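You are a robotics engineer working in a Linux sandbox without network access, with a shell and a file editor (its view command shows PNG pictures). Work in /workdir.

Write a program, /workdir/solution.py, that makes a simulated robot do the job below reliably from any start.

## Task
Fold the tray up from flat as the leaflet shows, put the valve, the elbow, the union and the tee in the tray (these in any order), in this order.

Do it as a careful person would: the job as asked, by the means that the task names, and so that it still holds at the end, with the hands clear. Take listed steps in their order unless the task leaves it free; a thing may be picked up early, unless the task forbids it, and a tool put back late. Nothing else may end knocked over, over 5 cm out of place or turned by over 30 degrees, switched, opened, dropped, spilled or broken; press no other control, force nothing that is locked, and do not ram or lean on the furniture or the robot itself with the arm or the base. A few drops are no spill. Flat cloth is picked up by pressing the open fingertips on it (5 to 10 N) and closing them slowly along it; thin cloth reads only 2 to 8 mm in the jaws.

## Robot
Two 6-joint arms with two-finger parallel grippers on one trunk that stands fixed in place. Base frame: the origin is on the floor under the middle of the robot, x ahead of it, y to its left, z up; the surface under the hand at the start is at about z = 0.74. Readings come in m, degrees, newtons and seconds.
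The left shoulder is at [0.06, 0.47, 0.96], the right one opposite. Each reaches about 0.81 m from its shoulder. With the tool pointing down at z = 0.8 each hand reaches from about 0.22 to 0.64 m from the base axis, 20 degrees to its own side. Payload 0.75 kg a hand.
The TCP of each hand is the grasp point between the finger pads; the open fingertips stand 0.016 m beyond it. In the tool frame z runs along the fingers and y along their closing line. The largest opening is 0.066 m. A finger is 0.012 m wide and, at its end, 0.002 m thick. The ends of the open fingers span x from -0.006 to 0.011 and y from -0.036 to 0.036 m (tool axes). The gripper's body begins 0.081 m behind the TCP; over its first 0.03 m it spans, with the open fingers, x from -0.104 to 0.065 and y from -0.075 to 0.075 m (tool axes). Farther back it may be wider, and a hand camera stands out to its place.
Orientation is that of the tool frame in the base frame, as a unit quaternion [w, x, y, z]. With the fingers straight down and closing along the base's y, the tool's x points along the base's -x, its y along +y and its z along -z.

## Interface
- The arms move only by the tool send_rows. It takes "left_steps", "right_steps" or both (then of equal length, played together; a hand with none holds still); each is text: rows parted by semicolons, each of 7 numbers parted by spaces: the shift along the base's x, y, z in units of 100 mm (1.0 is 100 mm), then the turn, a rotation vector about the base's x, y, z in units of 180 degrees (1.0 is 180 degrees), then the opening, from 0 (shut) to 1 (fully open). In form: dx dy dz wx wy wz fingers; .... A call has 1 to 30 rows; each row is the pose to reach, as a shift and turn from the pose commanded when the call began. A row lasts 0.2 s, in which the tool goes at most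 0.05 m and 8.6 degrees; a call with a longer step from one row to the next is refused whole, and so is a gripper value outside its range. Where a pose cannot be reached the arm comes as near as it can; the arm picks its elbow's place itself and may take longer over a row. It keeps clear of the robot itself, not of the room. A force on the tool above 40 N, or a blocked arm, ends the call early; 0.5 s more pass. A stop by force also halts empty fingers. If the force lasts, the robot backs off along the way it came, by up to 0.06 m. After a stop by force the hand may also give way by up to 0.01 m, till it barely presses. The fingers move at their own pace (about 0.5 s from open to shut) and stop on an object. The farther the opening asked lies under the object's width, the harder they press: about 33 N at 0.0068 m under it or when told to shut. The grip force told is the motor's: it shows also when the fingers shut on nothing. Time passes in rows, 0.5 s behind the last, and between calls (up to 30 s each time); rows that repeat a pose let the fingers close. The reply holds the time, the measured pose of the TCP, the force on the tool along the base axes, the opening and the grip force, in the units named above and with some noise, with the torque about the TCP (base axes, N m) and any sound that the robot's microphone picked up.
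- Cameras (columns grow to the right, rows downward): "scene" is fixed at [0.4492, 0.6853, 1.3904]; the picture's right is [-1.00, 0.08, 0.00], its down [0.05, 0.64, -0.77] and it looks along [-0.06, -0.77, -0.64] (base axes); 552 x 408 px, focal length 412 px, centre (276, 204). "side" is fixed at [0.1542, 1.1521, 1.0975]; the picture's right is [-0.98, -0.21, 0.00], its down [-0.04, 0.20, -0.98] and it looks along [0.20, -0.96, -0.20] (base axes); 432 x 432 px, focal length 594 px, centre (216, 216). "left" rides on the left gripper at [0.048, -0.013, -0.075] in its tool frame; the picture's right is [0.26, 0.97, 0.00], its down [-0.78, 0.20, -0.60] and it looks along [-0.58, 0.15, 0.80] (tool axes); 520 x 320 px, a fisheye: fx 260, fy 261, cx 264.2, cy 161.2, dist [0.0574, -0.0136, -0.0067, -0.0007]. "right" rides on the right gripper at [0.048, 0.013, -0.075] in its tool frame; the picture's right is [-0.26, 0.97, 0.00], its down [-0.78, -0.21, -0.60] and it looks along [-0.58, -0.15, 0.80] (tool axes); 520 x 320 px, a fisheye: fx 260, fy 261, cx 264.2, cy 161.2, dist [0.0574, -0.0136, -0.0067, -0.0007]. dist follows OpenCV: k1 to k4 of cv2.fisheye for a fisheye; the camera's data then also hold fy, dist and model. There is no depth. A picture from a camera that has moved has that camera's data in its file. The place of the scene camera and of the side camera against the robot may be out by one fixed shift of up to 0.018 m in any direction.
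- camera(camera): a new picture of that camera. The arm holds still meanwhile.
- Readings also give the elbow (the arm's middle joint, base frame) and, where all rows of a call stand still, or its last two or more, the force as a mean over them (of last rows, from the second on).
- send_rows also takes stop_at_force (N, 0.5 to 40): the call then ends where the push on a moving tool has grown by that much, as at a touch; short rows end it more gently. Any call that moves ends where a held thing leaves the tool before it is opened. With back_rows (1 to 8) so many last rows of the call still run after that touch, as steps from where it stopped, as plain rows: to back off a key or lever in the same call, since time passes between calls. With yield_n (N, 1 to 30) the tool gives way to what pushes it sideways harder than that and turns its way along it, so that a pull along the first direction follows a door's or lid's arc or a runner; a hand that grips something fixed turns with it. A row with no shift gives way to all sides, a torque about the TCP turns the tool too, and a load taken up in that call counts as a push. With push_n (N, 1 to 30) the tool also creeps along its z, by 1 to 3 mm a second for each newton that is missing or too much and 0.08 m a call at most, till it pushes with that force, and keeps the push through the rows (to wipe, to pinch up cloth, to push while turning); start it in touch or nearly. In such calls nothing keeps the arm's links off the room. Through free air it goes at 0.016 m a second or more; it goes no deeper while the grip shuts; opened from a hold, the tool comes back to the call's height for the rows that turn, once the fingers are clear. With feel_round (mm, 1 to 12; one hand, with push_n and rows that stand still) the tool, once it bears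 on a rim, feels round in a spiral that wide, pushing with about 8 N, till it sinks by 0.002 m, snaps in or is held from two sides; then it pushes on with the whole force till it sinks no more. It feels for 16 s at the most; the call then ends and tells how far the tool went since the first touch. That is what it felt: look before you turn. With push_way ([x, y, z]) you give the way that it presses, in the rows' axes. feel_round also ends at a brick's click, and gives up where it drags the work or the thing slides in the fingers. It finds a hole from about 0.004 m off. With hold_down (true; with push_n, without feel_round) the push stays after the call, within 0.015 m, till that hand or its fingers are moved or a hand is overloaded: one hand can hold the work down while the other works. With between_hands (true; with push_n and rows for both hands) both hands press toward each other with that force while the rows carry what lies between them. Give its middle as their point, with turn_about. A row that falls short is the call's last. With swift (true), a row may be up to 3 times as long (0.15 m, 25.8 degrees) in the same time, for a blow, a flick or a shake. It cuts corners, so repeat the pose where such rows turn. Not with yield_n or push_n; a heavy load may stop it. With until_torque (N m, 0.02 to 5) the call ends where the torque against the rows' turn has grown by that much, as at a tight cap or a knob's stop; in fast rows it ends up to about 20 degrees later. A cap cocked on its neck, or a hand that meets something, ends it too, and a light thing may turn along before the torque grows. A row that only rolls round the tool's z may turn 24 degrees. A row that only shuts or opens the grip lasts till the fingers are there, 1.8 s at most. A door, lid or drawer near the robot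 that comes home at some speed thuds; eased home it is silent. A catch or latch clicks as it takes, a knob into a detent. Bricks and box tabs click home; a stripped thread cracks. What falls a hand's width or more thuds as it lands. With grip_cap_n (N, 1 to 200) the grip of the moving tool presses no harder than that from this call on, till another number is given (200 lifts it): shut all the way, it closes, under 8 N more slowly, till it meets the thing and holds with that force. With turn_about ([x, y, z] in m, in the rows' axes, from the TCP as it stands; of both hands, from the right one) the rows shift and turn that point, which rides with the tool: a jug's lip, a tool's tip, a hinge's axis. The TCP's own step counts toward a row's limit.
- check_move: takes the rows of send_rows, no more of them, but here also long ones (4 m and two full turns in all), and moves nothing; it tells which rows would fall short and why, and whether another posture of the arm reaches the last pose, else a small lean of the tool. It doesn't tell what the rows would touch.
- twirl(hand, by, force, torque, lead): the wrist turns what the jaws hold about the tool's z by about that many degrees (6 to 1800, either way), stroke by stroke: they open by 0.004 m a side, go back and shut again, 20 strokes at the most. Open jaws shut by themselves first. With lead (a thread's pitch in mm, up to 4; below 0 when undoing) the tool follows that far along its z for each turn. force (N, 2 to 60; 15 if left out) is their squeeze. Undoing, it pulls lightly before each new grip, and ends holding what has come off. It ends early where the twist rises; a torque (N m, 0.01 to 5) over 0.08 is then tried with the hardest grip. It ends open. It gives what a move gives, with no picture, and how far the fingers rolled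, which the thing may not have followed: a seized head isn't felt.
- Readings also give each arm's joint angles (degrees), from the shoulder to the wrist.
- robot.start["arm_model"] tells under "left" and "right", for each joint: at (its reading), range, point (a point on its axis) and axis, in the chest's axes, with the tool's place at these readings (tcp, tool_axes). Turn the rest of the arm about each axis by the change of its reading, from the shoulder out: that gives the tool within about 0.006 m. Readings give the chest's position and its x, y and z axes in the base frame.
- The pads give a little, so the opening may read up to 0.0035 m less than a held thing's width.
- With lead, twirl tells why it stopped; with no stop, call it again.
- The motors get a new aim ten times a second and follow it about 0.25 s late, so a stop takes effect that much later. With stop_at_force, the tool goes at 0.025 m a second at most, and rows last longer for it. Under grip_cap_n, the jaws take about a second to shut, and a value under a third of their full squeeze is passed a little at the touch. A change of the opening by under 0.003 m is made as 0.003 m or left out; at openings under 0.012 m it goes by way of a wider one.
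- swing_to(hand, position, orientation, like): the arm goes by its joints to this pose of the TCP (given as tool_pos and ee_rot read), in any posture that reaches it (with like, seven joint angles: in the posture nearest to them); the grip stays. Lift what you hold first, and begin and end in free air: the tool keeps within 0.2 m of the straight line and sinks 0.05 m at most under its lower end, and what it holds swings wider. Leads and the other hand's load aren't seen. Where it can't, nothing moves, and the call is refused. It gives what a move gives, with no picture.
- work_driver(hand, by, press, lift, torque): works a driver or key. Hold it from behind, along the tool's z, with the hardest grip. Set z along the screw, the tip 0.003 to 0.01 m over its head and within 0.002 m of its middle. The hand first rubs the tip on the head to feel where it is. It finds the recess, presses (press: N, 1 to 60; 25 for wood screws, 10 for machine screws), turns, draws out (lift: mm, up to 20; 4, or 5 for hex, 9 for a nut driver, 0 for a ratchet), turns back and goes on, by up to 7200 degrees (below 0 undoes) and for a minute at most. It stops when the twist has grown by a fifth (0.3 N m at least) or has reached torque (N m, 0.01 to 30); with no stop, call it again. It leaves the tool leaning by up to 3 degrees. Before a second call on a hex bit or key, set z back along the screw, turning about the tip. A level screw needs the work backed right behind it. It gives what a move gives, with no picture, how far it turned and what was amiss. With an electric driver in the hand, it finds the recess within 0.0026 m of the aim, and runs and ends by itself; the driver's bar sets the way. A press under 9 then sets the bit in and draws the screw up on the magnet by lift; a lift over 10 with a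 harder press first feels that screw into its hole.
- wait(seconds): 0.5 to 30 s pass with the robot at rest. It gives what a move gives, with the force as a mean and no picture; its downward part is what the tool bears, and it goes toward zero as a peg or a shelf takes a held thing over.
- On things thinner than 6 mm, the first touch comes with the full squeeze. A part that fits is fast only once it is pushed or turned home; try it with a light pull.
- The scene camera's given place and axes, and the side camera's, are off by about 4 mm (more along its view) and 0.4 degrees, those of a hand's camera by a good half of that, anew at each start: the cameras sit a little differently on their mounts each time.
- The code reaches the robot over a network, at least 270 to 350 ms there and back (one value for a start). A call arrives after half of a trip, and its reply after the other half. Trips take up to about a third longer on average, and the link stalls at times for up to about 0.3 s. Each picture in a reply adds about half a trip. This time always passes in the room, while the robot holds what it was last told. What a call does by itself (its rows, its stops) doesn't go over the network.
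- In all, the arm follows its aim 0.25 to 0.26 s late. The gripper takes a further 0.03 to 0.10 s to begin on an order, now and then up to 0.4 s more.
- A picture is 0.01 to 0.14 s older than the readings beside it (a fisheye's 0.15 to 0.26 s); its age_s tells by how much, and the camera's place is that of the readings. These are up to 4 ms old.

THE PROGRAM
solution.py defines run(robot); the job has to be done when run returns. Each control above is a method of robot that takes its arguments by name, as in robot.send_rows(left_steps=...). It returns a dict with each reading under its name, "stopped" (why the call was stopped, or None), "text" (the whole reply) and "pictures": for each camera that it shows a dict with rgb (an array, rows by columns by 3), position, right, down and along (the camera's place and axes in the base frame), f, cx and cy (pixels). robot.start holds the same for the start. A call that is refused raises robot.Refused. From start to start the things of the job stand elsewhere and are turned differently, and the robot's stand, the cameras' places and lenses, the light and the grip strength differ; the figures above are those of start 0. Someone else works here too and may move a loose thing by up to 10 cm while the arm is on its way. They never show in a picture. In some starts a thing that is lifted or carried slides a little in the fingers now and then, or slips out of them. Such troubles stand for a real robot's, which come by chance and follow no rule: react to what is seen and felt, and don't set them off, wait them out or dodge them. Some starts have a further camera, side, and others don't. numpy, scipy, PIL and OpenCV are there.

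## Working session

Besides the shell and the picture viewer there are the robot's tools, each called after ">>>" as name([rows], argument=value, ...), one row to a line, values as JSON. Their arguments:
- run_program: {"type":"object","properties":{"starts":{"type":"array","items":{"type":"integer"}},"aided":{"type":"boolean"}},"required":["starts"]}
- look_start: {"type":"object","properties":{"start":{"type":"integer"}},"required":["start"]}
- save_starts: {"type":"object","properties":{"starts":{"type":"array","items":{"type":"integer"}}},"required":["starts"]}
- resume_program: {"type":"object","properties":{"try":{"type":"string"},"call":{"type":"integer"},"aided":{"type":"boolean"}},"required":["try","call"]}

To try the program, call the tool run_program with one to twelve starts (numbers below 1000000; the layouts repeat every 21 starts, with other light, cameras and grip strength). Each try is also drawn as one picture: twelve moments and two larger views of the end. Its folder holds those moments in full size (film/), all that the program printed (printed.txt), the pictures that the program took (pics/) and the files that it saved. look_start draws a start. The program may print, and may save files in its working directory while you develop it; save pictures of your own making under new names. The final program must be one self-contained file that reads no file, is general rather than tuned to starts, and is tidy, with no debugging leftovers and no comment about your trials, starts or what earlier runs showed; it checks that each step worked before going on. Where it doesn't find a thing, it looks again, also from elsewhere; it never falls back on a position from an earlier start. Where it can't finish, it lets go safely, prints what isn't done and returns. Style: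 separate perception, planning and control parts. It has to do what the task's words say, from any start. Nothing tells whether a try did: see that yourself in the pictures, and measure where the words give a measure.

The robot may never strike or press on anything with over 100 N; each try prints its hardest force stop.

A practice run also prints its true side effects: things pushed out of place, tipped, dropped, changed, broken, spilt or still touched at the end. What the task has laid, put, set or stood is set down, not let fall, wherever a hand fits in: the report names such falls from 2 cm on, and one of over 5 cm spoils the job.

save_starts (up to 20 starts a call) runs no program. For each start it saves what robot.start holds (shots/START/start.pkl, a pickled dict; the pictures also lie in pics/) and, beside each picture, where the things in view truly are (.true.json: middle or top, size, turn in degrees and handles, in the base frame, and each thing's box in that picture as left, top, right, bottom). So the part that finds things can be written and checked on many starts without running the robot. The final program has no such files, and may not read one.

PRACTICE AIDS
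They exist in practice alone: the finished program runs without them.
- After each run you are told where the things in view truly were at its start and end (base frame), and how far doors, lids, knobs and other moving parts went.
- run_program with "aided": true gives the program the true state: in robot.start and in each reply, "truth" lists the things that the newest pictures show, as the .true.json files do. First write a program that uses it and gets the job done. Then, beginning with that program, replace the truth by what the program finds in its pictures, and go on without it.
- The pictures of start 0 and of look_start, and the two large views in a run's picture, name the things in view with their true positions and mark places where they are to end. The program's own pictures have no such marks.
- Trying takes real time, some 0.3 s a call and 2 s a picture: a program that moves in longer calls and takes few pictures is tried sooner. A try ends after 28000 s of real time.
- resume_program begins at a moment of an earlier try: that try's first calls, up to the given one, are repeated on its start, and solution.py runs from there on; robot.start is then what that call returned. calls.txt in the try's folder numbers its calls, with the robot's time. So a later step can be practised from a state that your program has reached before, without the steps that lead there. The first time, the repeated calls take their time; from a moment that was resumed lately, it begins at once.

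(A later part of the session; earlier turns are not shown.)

>>> run_program(starts=[125,126,127,128,129,130])

```text
start 125: the program ran to its end; ended at 1070 s after 425 calls; force stops 0; side effects: none; picture: runs/081_start125/film.png
truly, at the start (base frame, m): tray middle [0.417, -0.125, 0.741], turned -118.0 degrees; valve middle [0.681, 0.194, 0.763], turned 83.0 degrees; tray inside top [0.42, -0.127, 0.743], turned -118.0 degrees; elbow middle [0.367, -0.497, 0.752], turned -118.0 degrees; union middle [0.302, 0.216, 0.761], turned 16.0 degrees; tee middle [0.447, -0.361, 0.752], turned -20.0 degrees; tray right back ear middle [0.441, -0.293, 0.741], turned to 0.0 degrees (shut 90.0, open 0.0); tray right inner wall middle [0.323, -0.304, 0.741], turned to 0.0 degrees (shut 90.0, open 0.0); tray right wall top middle [0.337, -0.275, 0.741], turned to 0.0 degrees (shut 90.0, open 0.0); tray right outer wall middle [0.353, -0.247, 0.741], turned to 0.0 degrees (shut 90.0, open 0.0); tray left front ear middle [0.393, 0.042, 0.741], turned to 0.0 degrees (shut 90.0, open 0.0); tray front wall middle [0.328, -0.078, 0.741], turned to 0.0 degrees (shut 90.0, open 0.0); tray right front ear middle [0.265, -0.2, 0.741], turned to 0.0 degrees (shut 90.0, open 0.0); tray back wall middle [0.506, -0.172, 0.741], turned to 0.0 degrees (shut 90.0, open 0.0); tray left outer wall middle [0.481, -0.004, 0.741], turned to 0.0 degrees (shut 90.0, open 0.0); tray left wall top middle [0.496, 0.025, 0.741], turned to 0.0 degrees (shut 90.0, open 0.0)
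truly, at the end (base frame, m): tray middle [0.425, 0.002, 0.741], turned -73.0 degrees; valve middle [0.453, 0.055, 0.766], turned -163.0 degrees; tray inside top [0.429, 0.003, 0.743], turned -73.0 degrees; elbow middle [0.482, -0.03, 0.755], turned -76.0 degrees; union middle [0.382, 0.035, 0.764], turned 19.0 degrees; tee middle [0.419, -0.049, 0.755], turned 17.0 degrees; tray left wall top middle [0.395, 0.103, 0.8], turned to 90.0 degrees (shut 90.0, open 0.0); tray right wall top middle [0.456, -0.099, 0.8], turned to 90.3 degrees (shut 90.0, open 0.0); tray left outer wall middle [0.394, 0.106, 0.771], turned to 89.5 degrees (shut 90.0, open 0.0); tray right outer wall middle [0.457, -0.102, 0.771], turned to 89.5 degrees (shut 90.0, open 0.0); tray left inner wall middle [0.396, 0.099, 0.771], turned to 89.3 degrees (shut 90.0, open 0.0); tray right inner wall middle [0.455, -0.095, 0.771], turned to 89.0 degrees (shut 90.0, open 0.0); tray left back ear middle [0.433, 0.114, 0.77], turned to 89.6 degrees (shut 90.0, open 0.0); tray right back ear middle [0.494, -0.087, 0.77], turned to 89.6 degrees (shut 90.0, open 0.0); tray right front ear middle [0.418, -0.11, 0.77], turned to 89.6 degrees (shut 90.0, open 0.0); tray left front ear middle [0.357, 0.091, 0.77], turned to 89.6 degrees (shut 90.0, open 0.0)
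truly, parts that move: tray right back ear turns from 90 (shut) to 0 (open) degrees: 0 at the start, -71.7 to 136.8 on the way, 89.6 at the end; tray right inner wall turns from 90 (shut) to 0 (open) degrees: 0 at the start, 0 to 108.4 on the way, 89 at the end; tray right wall top turns from 90 (shut) to 0 (open) degrees: 0 at the start, 0 to 98.7 on the way, 90.3 at the end; tray right outer wall turns from 90 (shut) to 0 (open) degrees: 0 at the start, 0 to 90.4 on the way, 89.5 at the end; tray left front ear turns from 90 (shut) to 0 (open) degrees: 0 at the start, -75.3 to 136.1 on the way, 89.6 at the end; tray front wall turns from 90 (shut) to 0 (open) degrees: 0 at the start, 0 to 160 on the way, 89.4 at the end; tray right front ear turns from 90 (shut) to 0 (open) degrees: 0 at the start, -75.3 to 127.3 on the way, 89.6 at the end; tray back wall turns from 90 (shut) to 0 (open) degrees: 0 at the start, 0 to 158.9 on the way, 89.4 at the end
The tray is folded up and holds all four fittings.

start 126: the program ran to its end; ended at 1034 s after 409 calls; force stops 1, the hardest at 40 N; side effects: none; picture: runs/081_start126/film.png
truly, at the start (base frame, m): tray middle [0.347, -0.01, 0.741], turned 78.0 degrees; valve middle [0.398, 0.339, 0.763], turned 95.0 degrees; tray inside top [0.344, -0.009, 0.743], turned 78.0 degrees; elbow middle [0.296, -0.331, 0.752], turned -92.0 degrees; union middle [0.54, 0.269, 0.761], turned 174.0 degrees; tee middle [0.375, -0.342, 0.752], turned 66.0 degrees; tray left outer wall middle [0.32, -0.145, 0.741], turned to 0.0 degrees (shut 90.0, open 0.0); tray left wall top middle [0.313, -0.176, 0.741], turned to 0.0 degrees (shut 90.0, open 0.0); tray left inner wall middle [0.307, -0.208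, 0.741], turned to 0.0 degrees (shut 90.0, open 0.0); tray left front ear middle [0.417, -0.164, 0.741], turned to 0.0 degrees (shut 90.0, open 0.0); tray left back ear middle [0.223, -0.124, 0.741], turned to 0.0 degrees (shut 90.0, open 0.0); tray right outer wall middle [0.375, 0.125, 0.741], turned to 0.0 degrees (shut 90.0, open 0.0); tray right wall top middle [0.382, 0.156, 0.741], turned to 0.0 degrees (shut 90.0, open 0.0); tray right back ear middle [0.278, 0.144, 0.741], turned to 0.0 degrees (shut 90.0, open 0.0); tray right inner wall middle [0.388, 0.188, 0.741], turned to 0.0 degrees (shut 90.0, open 0.0); tray front wall middle [0.446, -0.03, 0.741], turned to 0.0 degrees (shut 90.0, open 0.0)
truly, at the end (base frame, m): tray middle [0.414, 0.007, 0.741], turned 102.0 degrees; valve middle [0.442, 0.053, 0.766], turned -166.0 degrees; tray inside top [0.41, 0.006, 0.743], turned 102.0 degrees; elbow middle [0.465, -0.027, 0.755], turned -81.0 degrees; union middle [0.369, 0.039, 0.764], turned -166.0 degrees; tee middle [0.4, -0.042, 0.755], turned 11.0 degrees; tray right wall top middle [0.391, 0.109, 0.799], turned to 92.3 degrees (shut 90.0, open 0.0); tray left wall top middle [0.436, -0.096, 0.799], turned to 90.5 degrees (shut 90.0, open 0.0); tray right outer wall middle [0.39, 0.113, 0.771], turned to 89.5 degrees (shut 90.0, open 0.0); tray right inner wall middle [0.392, 0.106, 0.771], turned to 87.0 degrees (shut 90.0, open 0.0); tray left outer wall middle [0.437, -0.099, 0.771], turned to 89.5 degrees (shut 90.0, open 0.0); tray right front ear middle [0.43, 0.118, 0.77], turned to 89.6 degrees (shut 90.0, open 0.0); tray right back ear middle [0.352, 0.101, 0.77], turned to 89.6 degrees (shut 90.0, open 0.0); tray left inner wall middle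 [0.435, -0.092, 0.771], turned to 88.7 degrees (shut 90.0, open 0.0); tray left front ear middle [0.475, -0.087, 0.77], turned to 89.6 degrees (shut 90.0, open 0.0); tray left back ear middle [0.397, -0.104, 0.77], turned to 89.6 degrees (shut 90.0, open 0.0)
truly, parts that move: tray left outer wall turns from 90 (shut) to 0 (open) degrees: 0 at the start, 0 to 90.4 on the way, 89.5 at the end; tray left wall top turns from 90 (shut) to 0 (open) degrees: 0 at the start, -0.6 to 98.8 on the way, 90.5 at the end; tray left inner wall turns from 90 (shut) to 0 (open) degrees: 0 at the start, 0 to 108.6 on the way, 88.7 at the end; tray left front ear turns from 90 (shut) to 0 (open) degrees: 0 at the start, -70.1 to 133.7 on the way, 89.6 at the end; tray left back ear turns from 90 (shut) to 0 (open) degrees: 0 at the start, -71.8 to 137 on the way, 89.6 at the end; tray right outer wall turns from 90 (shut) to 0 (open) degrees: 0 at the start, 0 to 90.7 on the way, 89.5 at the end; tray right wall top turns from 90 (shut) to 0 (open) degrees: 0 at the start, -0.4 to 98.1 on the way, 92.3 at the end; tray right back ear turns from 90 (shut) to 0 (open) degrees: 0 at the start, -71.8 to 136.7 on the way, 89.6 at the end
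Setback: a move ended early (stopped in row 5 (left hand): the force on the tool passed its limit at 40 N (the readings are from after the stop); the commanded pose is now the measured one).
The tray is folded up and holds all four fittings.

start 127: the program ran to its end; ended at 1095 s after 430 calls; force stops 0; side effects: none; picture: runs/081_start127/film.png
truly, at the start (base frame, m): tray middle [0.444, -0.136, 0.741], turned -132.0 degrees; valve middle [0.58, 0.286, 0.763], turned -173.0 degrees; tray inside top [0.447, -0.139, 0.743], turned -132.0 degrees; elbow middle [0.56, -0.376, 0.752], turned 56.0 degrees; union middle [0.318, 0.222, 0.761], turned -171.0 degrees; tee middle [0.361, -0.433, 0.752], turned 59.0 degrees; tray right back ear middle [0.428, -0.305, 0.741], turned to 0.0 degrees (shut 90.0, open 0.0); tray left front ear middle [0.461, 0.032, 0.741], turned to 0.0 degrees (shut 90.0, open 0.0); tray front wall middle [0.369, -0.069, 0.741], turned to 0.0 degrees (shut 90.0, open 0.0); tray right inner wall middle [0.31, -0.287, 0.741], turned to 0.0 degrees (shut 90.0, open 0.0); tray right wall top middle [0.332, -0.263, 0.741], turned to 0.0 degrees (shut 90.0, open 0.0); tray right outer wall middle [0.353, -0.239, 0.741], turned to 0.0 degrees (shut 90.0, open 0.0); tray back wall middle [0.52, -0.203, 0.741], turned to 0.0 degrees (shut 90.0, open 0.0); tray left outer wall middle [0.536, -0.033, 0.741], turned to 0.0 degrees (shut 90.0, open 0.0); tray left wall top middle [0.557, -0.009, 0.741], turned to 0.0 degrees (shut 90.0, open 0.0); tray left inner wall middle [0.578, 0.015, 0.741], turned to 0.0 degrees (shut 90.0, open 0.0)
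truly, at the end (base frame, m): tray middle [0.428, 0.011, 0.741], turned -79.0 degrees; valve middle [0.456, 0.06, 0.766], turned -169.0 degrees; tray inside top [0.432, 0.011, 0.743], turned -79.0 degrees; elbow middle [0.478, -0.025, 0.755], turned 103.0 degrees; union middle [0.391, 0.047, 0.764], turned 86.0 degrees; tee middle [0.415, -0.041, 0.755], turned 8.0 degrees; tray left wall top middle [0.408, 0.114, 0.8], turned to 88.8 degrees (shut 90.0, open 0.0); tray right wall top middle [0.449, -0.093, 0.8], turned to 90.3 degrees (shut 90.0, open 0.0); tray left outer wall middle [0.407, 0.117, 0.771], turned to 89.5 degrees (shut 90.0, open 0.0); tray left inner wall middle [0.408, 0.11, 0.771], turned to 90.5 degrees (shut 90.0, open 0.0); tray right outer wall middle [0.449, -0.096, 0.771], turned to 89.5 degrees (shut 90.0, open 0.0); tray left back ear middle [0.446, 0.122, 0.77], turned to 89.6 degrees (shut 90.0, open 0.0); tray right inner wall middle [0.448, -0.089, 0.771], turned to 89.0 degrees (shut 90.0, open 0.0); tray left front ear middle [0.369, 0.106, 0.77], turned to 89.6 degrees (shut 90.0, open 0.0); tray right back ear middle [0.488, -0.085, 0.77], turned to 89.6 degrees (shut 90.0, open 0.0); tray right front ear middle [0.41, -0.1, 0.77], turned to 89.6 degrees (shut 90.0, open 0.0)
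truly, parts that move: tray right back ear turns from 90 (shut) to 0 (open) degrees: 0 at the start, -72.6 to 126.1 on the way, 89.6 at the end; tray left front ear turns from 90 (shut) to 0 (open) degrees: 0 at the start, -74 to 135.4 on the way, 89.6 at the end; tray front wall turns from 90 (shut) to 0 (open) degrees: 0 at the start, 0 to 159.6 on the way, 89.4 at the end; tray right inner wall turns from 90 (shut) to 0 (open) degrees: 0 at the start, 0 to 109.3 on the way, 89 at the end; tray right wall top turns from 90 (shut) to 0 (open) degrees: 0 at the start, 0 to 98.9 on the way, 90.3 at the end; tray right outer wall turns from 90 (shut) to 0 (open) degrees: 0 at the start, 0 to 90.4 on the way, 89.5 at the end; tray back wall turns from 90 (shut) to 0 (open) degrees: 0 at the start, 0 to 159.2 on the way, 89.4 at the end; tray left outer wall turns from 90 (shut) to 0 (open) degrees: 0 at the start, 0 to 90.7 on the way, 89.5 at the end
Setback: a move ended early (out of reach).
The tray is folded up and holds all four fittings.

start 128: the program ran to its end; ended at 1177 s after 474 calls; force stops 0; side effects: none; picture: runs/081_start128/film.png
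truly, at the start (base frame, m): tray middle [0.385, 0.141, 0.741], turned -104.0 degrees; valve middle [0.298, 0.373, 0.763], turned 86.0 degrees; tray inside top [0.389, 0.14, 0.743], turned -104.0 degrees; elbow middle [0.528, -0.099, 0.752], turned -163.0 degrees; union middle [0.361, 0.439, 0.761], turned 0.0 degrees; tee middle [0.4, -0.206, 0.752], turned -149.0 degrees; tray left inner wall middle [0.433, 0.337, 0.741], turned to 0.0 degrees (shut 90.0, open 0.0); tray right front ear middle [0.256, 0.031, 0.741], turned to 0.0 degrees (shut 90.0, open 0.0); tray right wall top middle [0.345, -0.024, 0.741], turned to 0.0 degrees (shut 90.0, open 0.0); tray left wall top middle [0.425, 0.306, 0.741], turned to 0.0 degrees (shut 90.0, open 0.0); tray right inner wall middle [0.338, -0.055, 0.741], turned to 0.0 degrees (shut 90.0, open 0.0); tray right outer wall middle [0.353, 0.007, 0.741], turned to 0.0 degrees (shut 90.0, open 0.0); tray left outer wall middle [0.418, 0.275, 0.741], turned to 0.0 degrees (shut 90.0, open 0.0); tray left back ear middle [0.514, 0.251, 0.741], turned to 0.0 degrees (shut 90.0, open 0.0); tray left front ear middle [0.321, 0.298, 0.741], turned to 0.0 degrees (shut 90.0, open 0.0); tray right back ear middle [0.449, -0.016, 0.741], turned to 0.0 degrees (shut 90.0, open 0.0)
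truly, at the end (base frame, m): tray middle [0.409, 0.007, 0.741], turned -76.0 degrees; valve middle [0.432, 0.059, 0.766], turned 12.0 degrees; tray inside top [0.413, 0.008, 0.743], turned -76.0 degrees; elbow middle [0.455, -0.025, 0.755], turned -166.0 degrees; union middle [0.365, 0.044, 0.764], turned 14.0 degrees; tee middle [0.389, -0.037, 0.755], turned -165.0 degrees; tray right wall top middle [0.434, -0.095, 0.799], turned to 90.8 degrees (shut 90.0, open 0.0); tray left wall top middle [0.384, 0.109, 0.799], turned to 90.5 degrees (shut 90.0, open 0.0); tray right outer wall middle [0.435, -0.098, 0.771], turned to 89.5 degrees (shut 90.0, open 0.0); tray left outer wall middle [0.383, 0.113, 0.771], turned to 89.5 degrees (shut 90.0, open 0.0); tray right inner wall middle [0.433, -0.091, 0.771], turned to 88.5 degrees (shut 90.0, open 0.0); tray left inner wall middle [0.385, 0.106, 0.771], turned to 88.8 degrees (shut 90.0, open 0.0); tray right back ear middle [0.473, -0.085, 0.77], turned to 89.6 degrees (shut 90.0, open 0.0); tray left back ear middle [0.422, 0.119, 0.77], turned to 89.6 degrees (shut 90.0, open 0.0); tray right front ear middle [0.396, -0.104, 0.77], turned to 89.6 degrees (shut 90.0, open 0.0); tray left front ear middle [0.345, 0.1, 0.77], turned to 89.6 degrees (shut 90.0, open 0.0)
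truly, parts that move: tray left inner wall turns from 90 (shut) to 0 (open) degrees: 0 at the start, 0 to 110.4 on the way, 88.8 at the end; tray right front ear turns from 90 (shut) to 0 (open) degrees: 0 at the start, -69.2 to 133.1 on the way, 89.6 at the end; tray right wall top turns from 90 (shut) to 0 (open) degrees: 0 at the start, -0.8 to 98.8 on the way, 90.8 at the end; tray left wall top turns from 90 (shut) to 0 (open) degrees: 0 at the start, -0.8 to 98.7 on the way, 90.5 at the end; tray right inner wall turns from 90 (shut) to 0 (open) degrees: 0 at the start, -0.9 to 108.7 on the way, 88.5 at the end; tray right outer wall turns from 90 (shut) to 0 (open) degrees: 0 at the start, 0 to 90.4 on the way, 89.5 at the end; tray left outer wall turns from 90 (shut) to 0 (open) degrees: 0 at the start, 0 to 91.2 on the way, 89.5 at the end; tray left back ear turns from 90 (shut) to 0 (open) degrees: 0 at the start, -72 to 131.7 on the way, 89.6 at the end
The tray is folded up and holds all four fittings.

start 129: the program ran to its end; ended at 1034 s after 415 calls; force stops 0; side effects: none; picture: runs/081_start129/film.png
truly, at the start (base frame, m): tray middle [0.465, -0.083, 0.741], turned 107.0 degrees; valve middle [0.371, 0.282, 0.763], turned -162.0 degrees; tray inside top [0.461, -0.085, 0.743], turned 107.0 degrees; elbow middle [0.64, -0.139, 0.752], turned 32.0 degrees; union middle [0.592, 0.177, 0.761], turned 52.0 degrees; tee middle [0.578, -0.396, 0.752], turned -18.0 degrees; tray left back ear middle [0.409, -0.243, 0.741], turned to 0.0 degrees (shut 90.0, open 0.0); tray back wall middle [0.369, -0.112, 0.741], turned to -0.0 degrees (shut 90.0, open 0.0); tray left outer wall middle [0.504, -0.215, 0.741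], turned to -0.0 degrees (shut 90.0, open 0.0); tray left wall top middle [0.514, -0.246, 0.741], turned to 0.0 degrees (shut 90.0, open 0.0); tray left inner wall middle [0.523, -0.277, 0.741], turned to 0.0 degrees (shut 90.0, open 0.0); tray right back ear middle [0.331, 0.02, 0.741], turned to 0.0 degrees (shut 90.0, open 0.0); tray right inner wall middle [0.407, 0.11, 0.741], turned to 0.0 degrees (shut 90.0, open 0.0); tray right wall top middle [0.417, 0.079, 0.741], turned to 0.0 degrees (shut 90.0, open 0.0); tray right outer wall middle [0.426, 0.048, 0.741], turned to 0.0 degrees (shut 90.0, open 0.0); tray left front ear middle [0.599, -0.186, 0.741], turned to 0.0 degrees (shut 90.0, open 0.0)
truly, at the end (base frame, m): tray middle [0.438, 0.001, 0.741], turned 104.0 degrees; valve middle [0.467, 0.054, 0.766], turned -167.0 degrees; tray inside top [0.435, 0.001, 0.743], turned 104.0 degrees; elbow middle [0.482, -0.033, 0.755], turned 17.0 degrees; union middle [0.397, 0.039, 0.764], turned 61.0 degrees; tee middle [0.419, -0.046, 0.755], turned 12.0 degrees; tray right wall top middle [0.413, 0.104, 0.8], turned to 90.3 degrees (shut 90.0, open 0.0); tray left wall top middle [0.464, -0.101, 0.8], turned to 90.0 degrees (shut 90.0, open 0.0); tray right outer wall middle [0.413, 0.107, 0.771], turned to 89.5 degrees (shut 90.0, open 0.0); tray left outer wall middle [0.464, -0.104, 0.771], turned to 89.5 degrees (shut 90.0, open 0.0); tray right inner wall middle [0.414, 0.1, 0.771], turned to 89.0 degrees (shut 90.0, open 0.0); tray left inner wall middle [0.463, -0.097, 0.771], turned to 89.3 degrees (shut 90.0, open 0.0); tray right front ear middle [0.452, 0.113, 0.77], turned to 89.6 degrees (shut 90.0, open 0.0); tray left front ear middle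 [0.502, -0.091, 0.77], turned to 89.6 degrees (shut 90.0, open 0.0); tray left back ear middle [0.425, -0.11, 0.77], turned to 89.6 degrees (shut 90.0, open 0.0); tray right back ear middle [0.375, 0.094, 0.77], turned to 89.6 degrees (shut 90.0, open 0.0)
truly, parts that move: tray left back ear turns from 90 (shut) to 0 (open) degrees: 0 at the start, -70.6 to 136.4 on the way, 89.6 at the end; tray back wall turns from 90 (shut) to 0 (open) degrees: -0 at the start, -0 to 158.6 on the way, 89.4 at the end; tray left outer wall turns from 90 (shut) to 0 (open) degrees: -0 at the start, -0 to 90.4 on the way, 89.5 at the end; tray left wall top turns from 90 (shut) to 0 (open) degrees: 0 at the start, -1.3 to 99 on the way, 90 at the end; tray left inner wall turns from 90 (shut) to 0 (open) degrees: 0 at the start, 0 to 109 on the way, 89.3 at the end; tray right back ear turns from 90 (shut) to 0 (open) degrees: 0 at the start, -70.6 to 128.8 on the way, 89.6 at the end; tray right inner wall turns from 90 (shut) to 0 (open) degrees: 0 at the start, 0 to 110 on the way, 89 at the end; tray right wall top turns from 90 (shut) to 0 (open) degrees: 0 at the start, -0.5 to 98.9 on the way, 90.3 at the end
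The tray is folded up and holds all four fittings.

start 130: the program ran to its end; ended at 1138 s after 441 calls; force stops 0; side effects: none; picture: runs/081_start130/film.png
truly, at the start (base frame, m): tray middle [0.412, 0.15, 0.741], turned -104.0 degrees; valve middle [0.475, 0.457, 0.763], turned -64.0 degrees; tray inside top [0.416, 0.149, 0.743], turned -104.0 degrees; elbow middle [0.362, -0.356, 0.752], turned 163.0 degrees; union middle [0.289, 0.365, 0.761], turned -18.0 degrees; tee middle [0.469, -0.212, 0.752], turned 156.0 degrees; tray right inner wall middle [0.362, -0.045, 0.741], turned to 0.0 degrees (shut 90.0, open 0.0); tray right wall top middle [0.37, -0.015, 0.741], turned to 0.0 degrees (shut 90.0, open 0.0); tray right front ear middle [0.282, 0.042, 0.741], turned to 0.0 degrees (shut 90.0, open 0.0); tray right outer wall middle [0.378, 0.017, 0.741], turned to 0.0 degrees (shut 90.0, open 0.0); tray right back ear middle [0.474, -0.007, 0.741], turned to 0.0 degrees (shut 90.0, open 0.0); tray front wall middle [0.315, 0.175, 0.741], turned to 0.0 degrees (shut 90.0, open 0.0); tray left front ear middle [0.35, 0.308, 0.741], turned to 0.0 degrees (shut 90.0, open 0.0); tray left outer wall middle [0.447, 0.283, 0.741], turned to 0.0 degrees (shut 90.0, open 0.0); tray back wall middle [0.51, 0.125, 0.741], turned to 0.0 degrees (shut 90.0, open 0.0); tray left wall top middle [0.455, 0.315, 0.741], turned to 0.0 degrees (shut 90.0, open 0.0)
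truly, at the end (base frame, m): tray middle [0.415, 0.018, 0.741], turned -74.0 degrees; valve middle [0.44, 0.069, 0.766], turned 14.0 degrees; tray inside top [0.419, 0.02, 0.743], turned -74.0 degrees; elbow middle [0.473, -0.013, 0.755], turned -164.0 degrees; union middle [0.371, 0.051, 0.764], turned 4.0 degrees; tee middle [0.406, -0.028, 0.755], turned -162.0 degrees; tray left wall top middle [0.386, 0.12, 0.8], turned to 90.4 degrees (shut 90.0, open 0.0); tray right wall top middle [0.444, -0.083, 0.799], turned to 90.9 degrees (shut 90.0, open 0.0); tray left outer wall middle [0.385, 0.123, 0.771], turned to 89.5 degrees (shut 90.0, open 0.0); tray left inner wall middle [0.387, 0.116, 0.771], turned to 88.9 degrees (shut 90.0, open 0.0); tray right outer wall middle [0.445, -0.086, 0.771], turned to 89.5 degrees (shut 90.0, open 0.0); tray left back ear middle [0.424, 0.13, 0.77], turned to 89.6 degrees (shut 90.0, open 0.0); tray left front ear middle [0.348, 0.109, 0.77], turned to 89.6 degrees (shut 90.0, open 0.0); tray right inner wall middle [0.443, -0.079, 0.771], turned to 88.4 degrees (shut 90.0, open 0.0); tray right back ear middle [0.482, -0.072, 0.77], turned to 89.6 degrees (shut 90.0, open 0.0); tray right front ear middle [0.406, -0.094, 0.77], turned to 89.6 degrees (shut 90.0, open 0.0)
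truly, parts that move: tray right inner wall turns from 90 (shut) to 0 (open) degrees: 0 at the start, -0.1 to 109.6 on the way, 88.4 at the end; tray right wall top turns from 90 (shut) to 0 (open) degrees: 0 at the start, -1.4 to 98.7 on the way, 90.9 at the end; tray right front ear turns from 90 (shut) to 0 (open) degrees: 0 at the start, -74.9 to 127.6 on the way, 89.6 at the end; tray right outer wall turns from 90 (shut) to 0 (open) degrees: 0 at the start, 0 to 90.4 on the way, 89.5 at the end; tray right back ear turns from 90 (shut) to 0 (open) degrees: 0 at the start, -71 to 137 on the way, 89.6 at the end; tray front wall turns from 90 (shut) to 0 (open) degrees: 0 at the start, 0 to 159.9 on the way, 89.4 at the end; tray left front ear turns from 90 (shut) to 0 (open) degrees: 0 at the start, -74.9 to 141.2 on the way, 89.6 at the end; tray left outer wall turns from 90 (shut) to 0 (open) degrees: 0 at the start, 0 to 91.5 on the way, 89.5 at the end
The tray is folded up and holds all four fittings.
```

```bash
cd /workdir && ls runs/081_start126 | head; grep -n -i "stop\|force" runs/081_start126/calls.txt | head; head -3 runs/081_start126/calls.txt | cut -c1-250; grep -n -i "swing_to\|reach" runs/081_start126/calls.txt | cut -c1-160; echo; grep -n -i "swing_to\|reach" runs/081_start127/calls.txt | cut -c1-160
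```

```text
calls.txt
film
film.png
pics
printed.txt
solution.py
1 0.9 s swing_to
2 2.0 s swing_to
3 6.1 s send_rows
1:1 0.9 s swing_to
2:2 2.0 s swing_to
219:219 574.4 s swing_to
220:220 575.5 s swing_to
270:270 734.9 s swing_to
271:271 736.0 s swing_to

1:1 0.9 s swing_to
2:2 2.0 s swing_to
25:25 44.3 s swing_to
26:26 45.3 s swing_to
69:69 128.7 s swing_to
70:70 129.8 s swing_to
263:263 717.6 s swing_to
264:264 718.7 s swing_to
```

View /workdir/runs/081_start126/film.png

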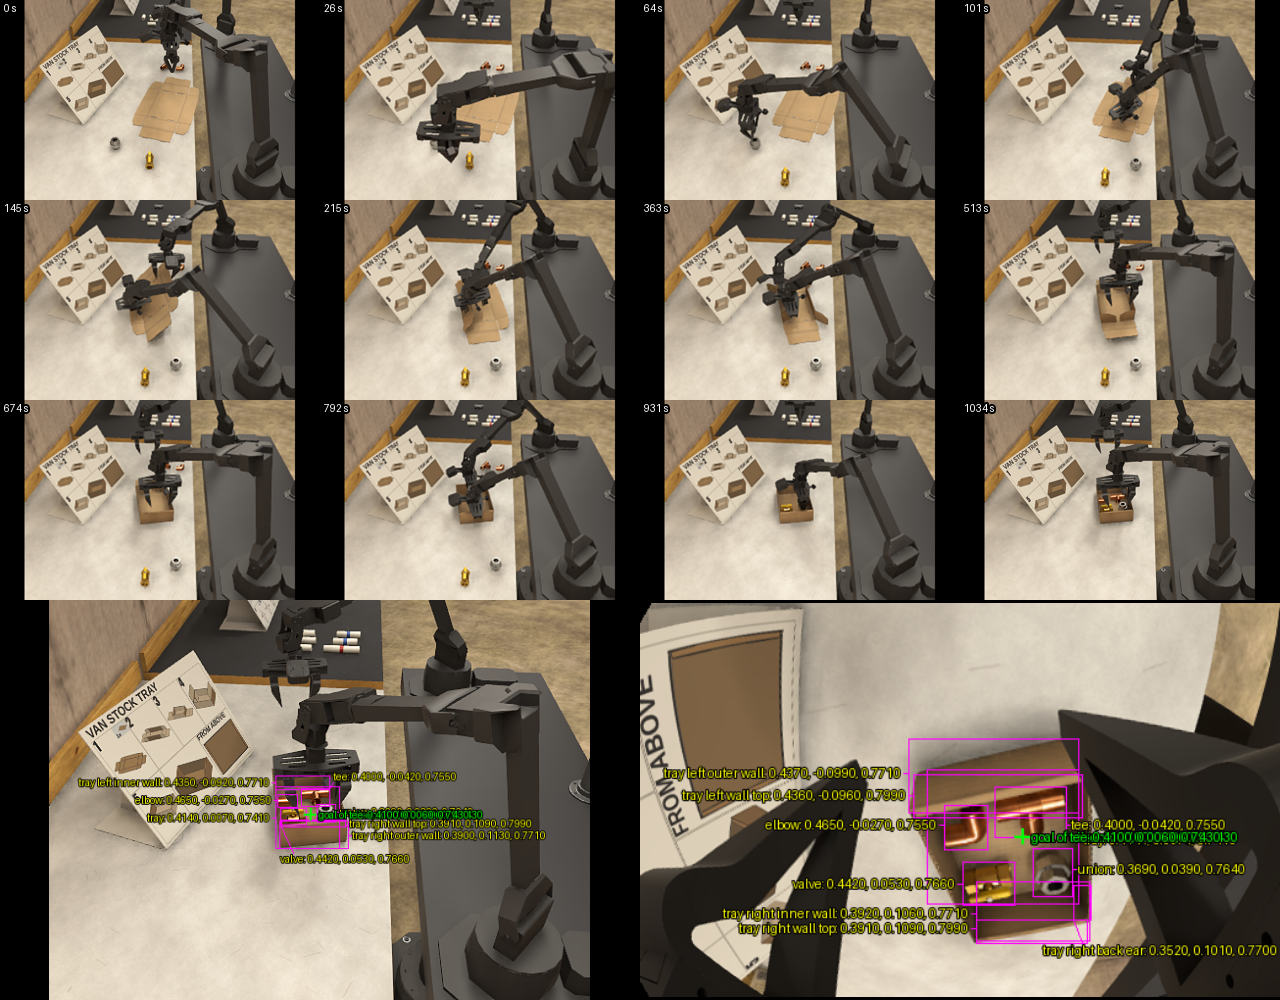

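```bash
cd /workdir && sed -n '205,232p;256,280p' runs/081_start126/calls.txt | tr '\n' ';'; echo; echo; sed -n '15,32p;60,80p;255,272p' runs/081_start127/calls.txt | tr '\n' ';'; ls runs/081_start127/pics | head -40 | tr '\n' ' '
```

```text
205 542.1 s wait;206 545.4 s send_rows;207 547.7 s send_rows;208 552.4 s send_rows;209 552.7 s camera;210 553.3 s camera;211 558.8 s send_rows;212 559.9 s send_rows;213 561.7 s send_rows;214 562.8 s send_rows;215 565.0 s send_rows;216 567.7 s send_rows;217 570.4 s send_rows;218 573.3 s send_rows;219 574.4 s swing_to;220 575.5 s swing_to;221 576.7 s send_rows;222 589.6 s wait;223 591.5 s send_rows;224 594.2 s send_rows;225 596.5 s send_rows;226 600.4 s wait;227 602.8 s send_rows;228 606.7 s wait;229 610.2 s send_rows;230 617.0 s wait;231 620.1 s send_rows;232 622.4 s send_rows;256 695.1 s wait;257 699.4 s send_rows;258 701.6 s send_rows;259 705.0 s send_rows;260 705.3 s camera;261 705.8 s camera;262 711.6 s send_rows;263 713.4 s send_rows;264 714.5 s send_rows;265 719.0 s send_rows;266 721.7 s send_rows;267 726.0 s send_rows;268 731.8 s wait;269 733.8 s send_rows;270 734.9 s swing_to;271 736.0 s swing_to;272 737.0 s send_rows;273 738.5 s send_rows;274 741.2 s send_rows;275 745.5 s send_rows;276 745.9 s camera;277 746.4 s camera;278 751.9 s send_rows;279 753.8 s send_rows;280 754.8 s send_rows;

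15 27.3 s send_rows;16 31.5 s send_rows;17 32.6 s send_rows;18 33.6 s send_rows;19 33.9 s camera;20 36.1 s send_rows;21 38.1 s send_rows;22 40.2 s send_rows;23 41.6 s send_rows;24 43.3 s send_rows;25 44.3 s swing_to;26 45.3 s swing_to;27 47.6 s send_rows;28 49.6 s send_rows;29 51.8 s send_rows;30 54.2 s send_rows;31 56.0 s send_rows;32 58.7 s send_rows;60 104.1 s send_rows;61 109.3 s send_rows;62 110.3 s send_rows;63 111.4 s send_rows;64 112.4 s send_rows;65 114.2 s send_rows;66 121.2 s send_rows;67 126.0 s send_rows;68 127.6 s send_rows;69 128.7 s swing_to;70 129.8 s swing_to;71 131.8 s send_rows;72 133.6 s send_rows;73 137.2 s send_rows;74 137.6 s camera;75 138.1 s camera;76 143.2 s send_rows;77 144.9 s send_rows;78 149.9 s send_rows;79 153.6 s send_rows;80 153.9 s camera;255 702.8 s send_rows;256 703.1 s camera;257 703.6 s camera;258 707.6 s send_rows;259 709.5 s send_rows;260 710.5 s send_rows;261 713.8 s send_rows;262 716.5 s send_rows;263 717.6 s swing_to;264 718.7 s swing_to;265 721.0 s send_rows;266 726.8 s wait;267 731.1 s send_rows;268 733.4 s send_rows;269 736.6 s send_rows;270 737.0 s camera;271 737.4 s camera;272 741.5 s send_rows;000_left.json 000_left.png 000_right.json 000_right.png 000_scene.json 000_scene.png 000_side.json 000_side.png 005_left.json 005_left.png 006_right.json 006_right.png 007_scene.json 007_scene.png 009_left.json 009_left.png 011_right.json 011_right.png 012_scene.json 012_scene.png 014_left.json 014_left.png 015_right.json 015_right.png 016_scene.json 016_scene.png 023_left.json 023_left.png 041_left.json 041_left.png 044_left.json 044_left.png 045_right.json 045_right.png 046_scene.json 046_scene.png 050_left.json 050_left.png 093_left.json 093_left.png 
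```

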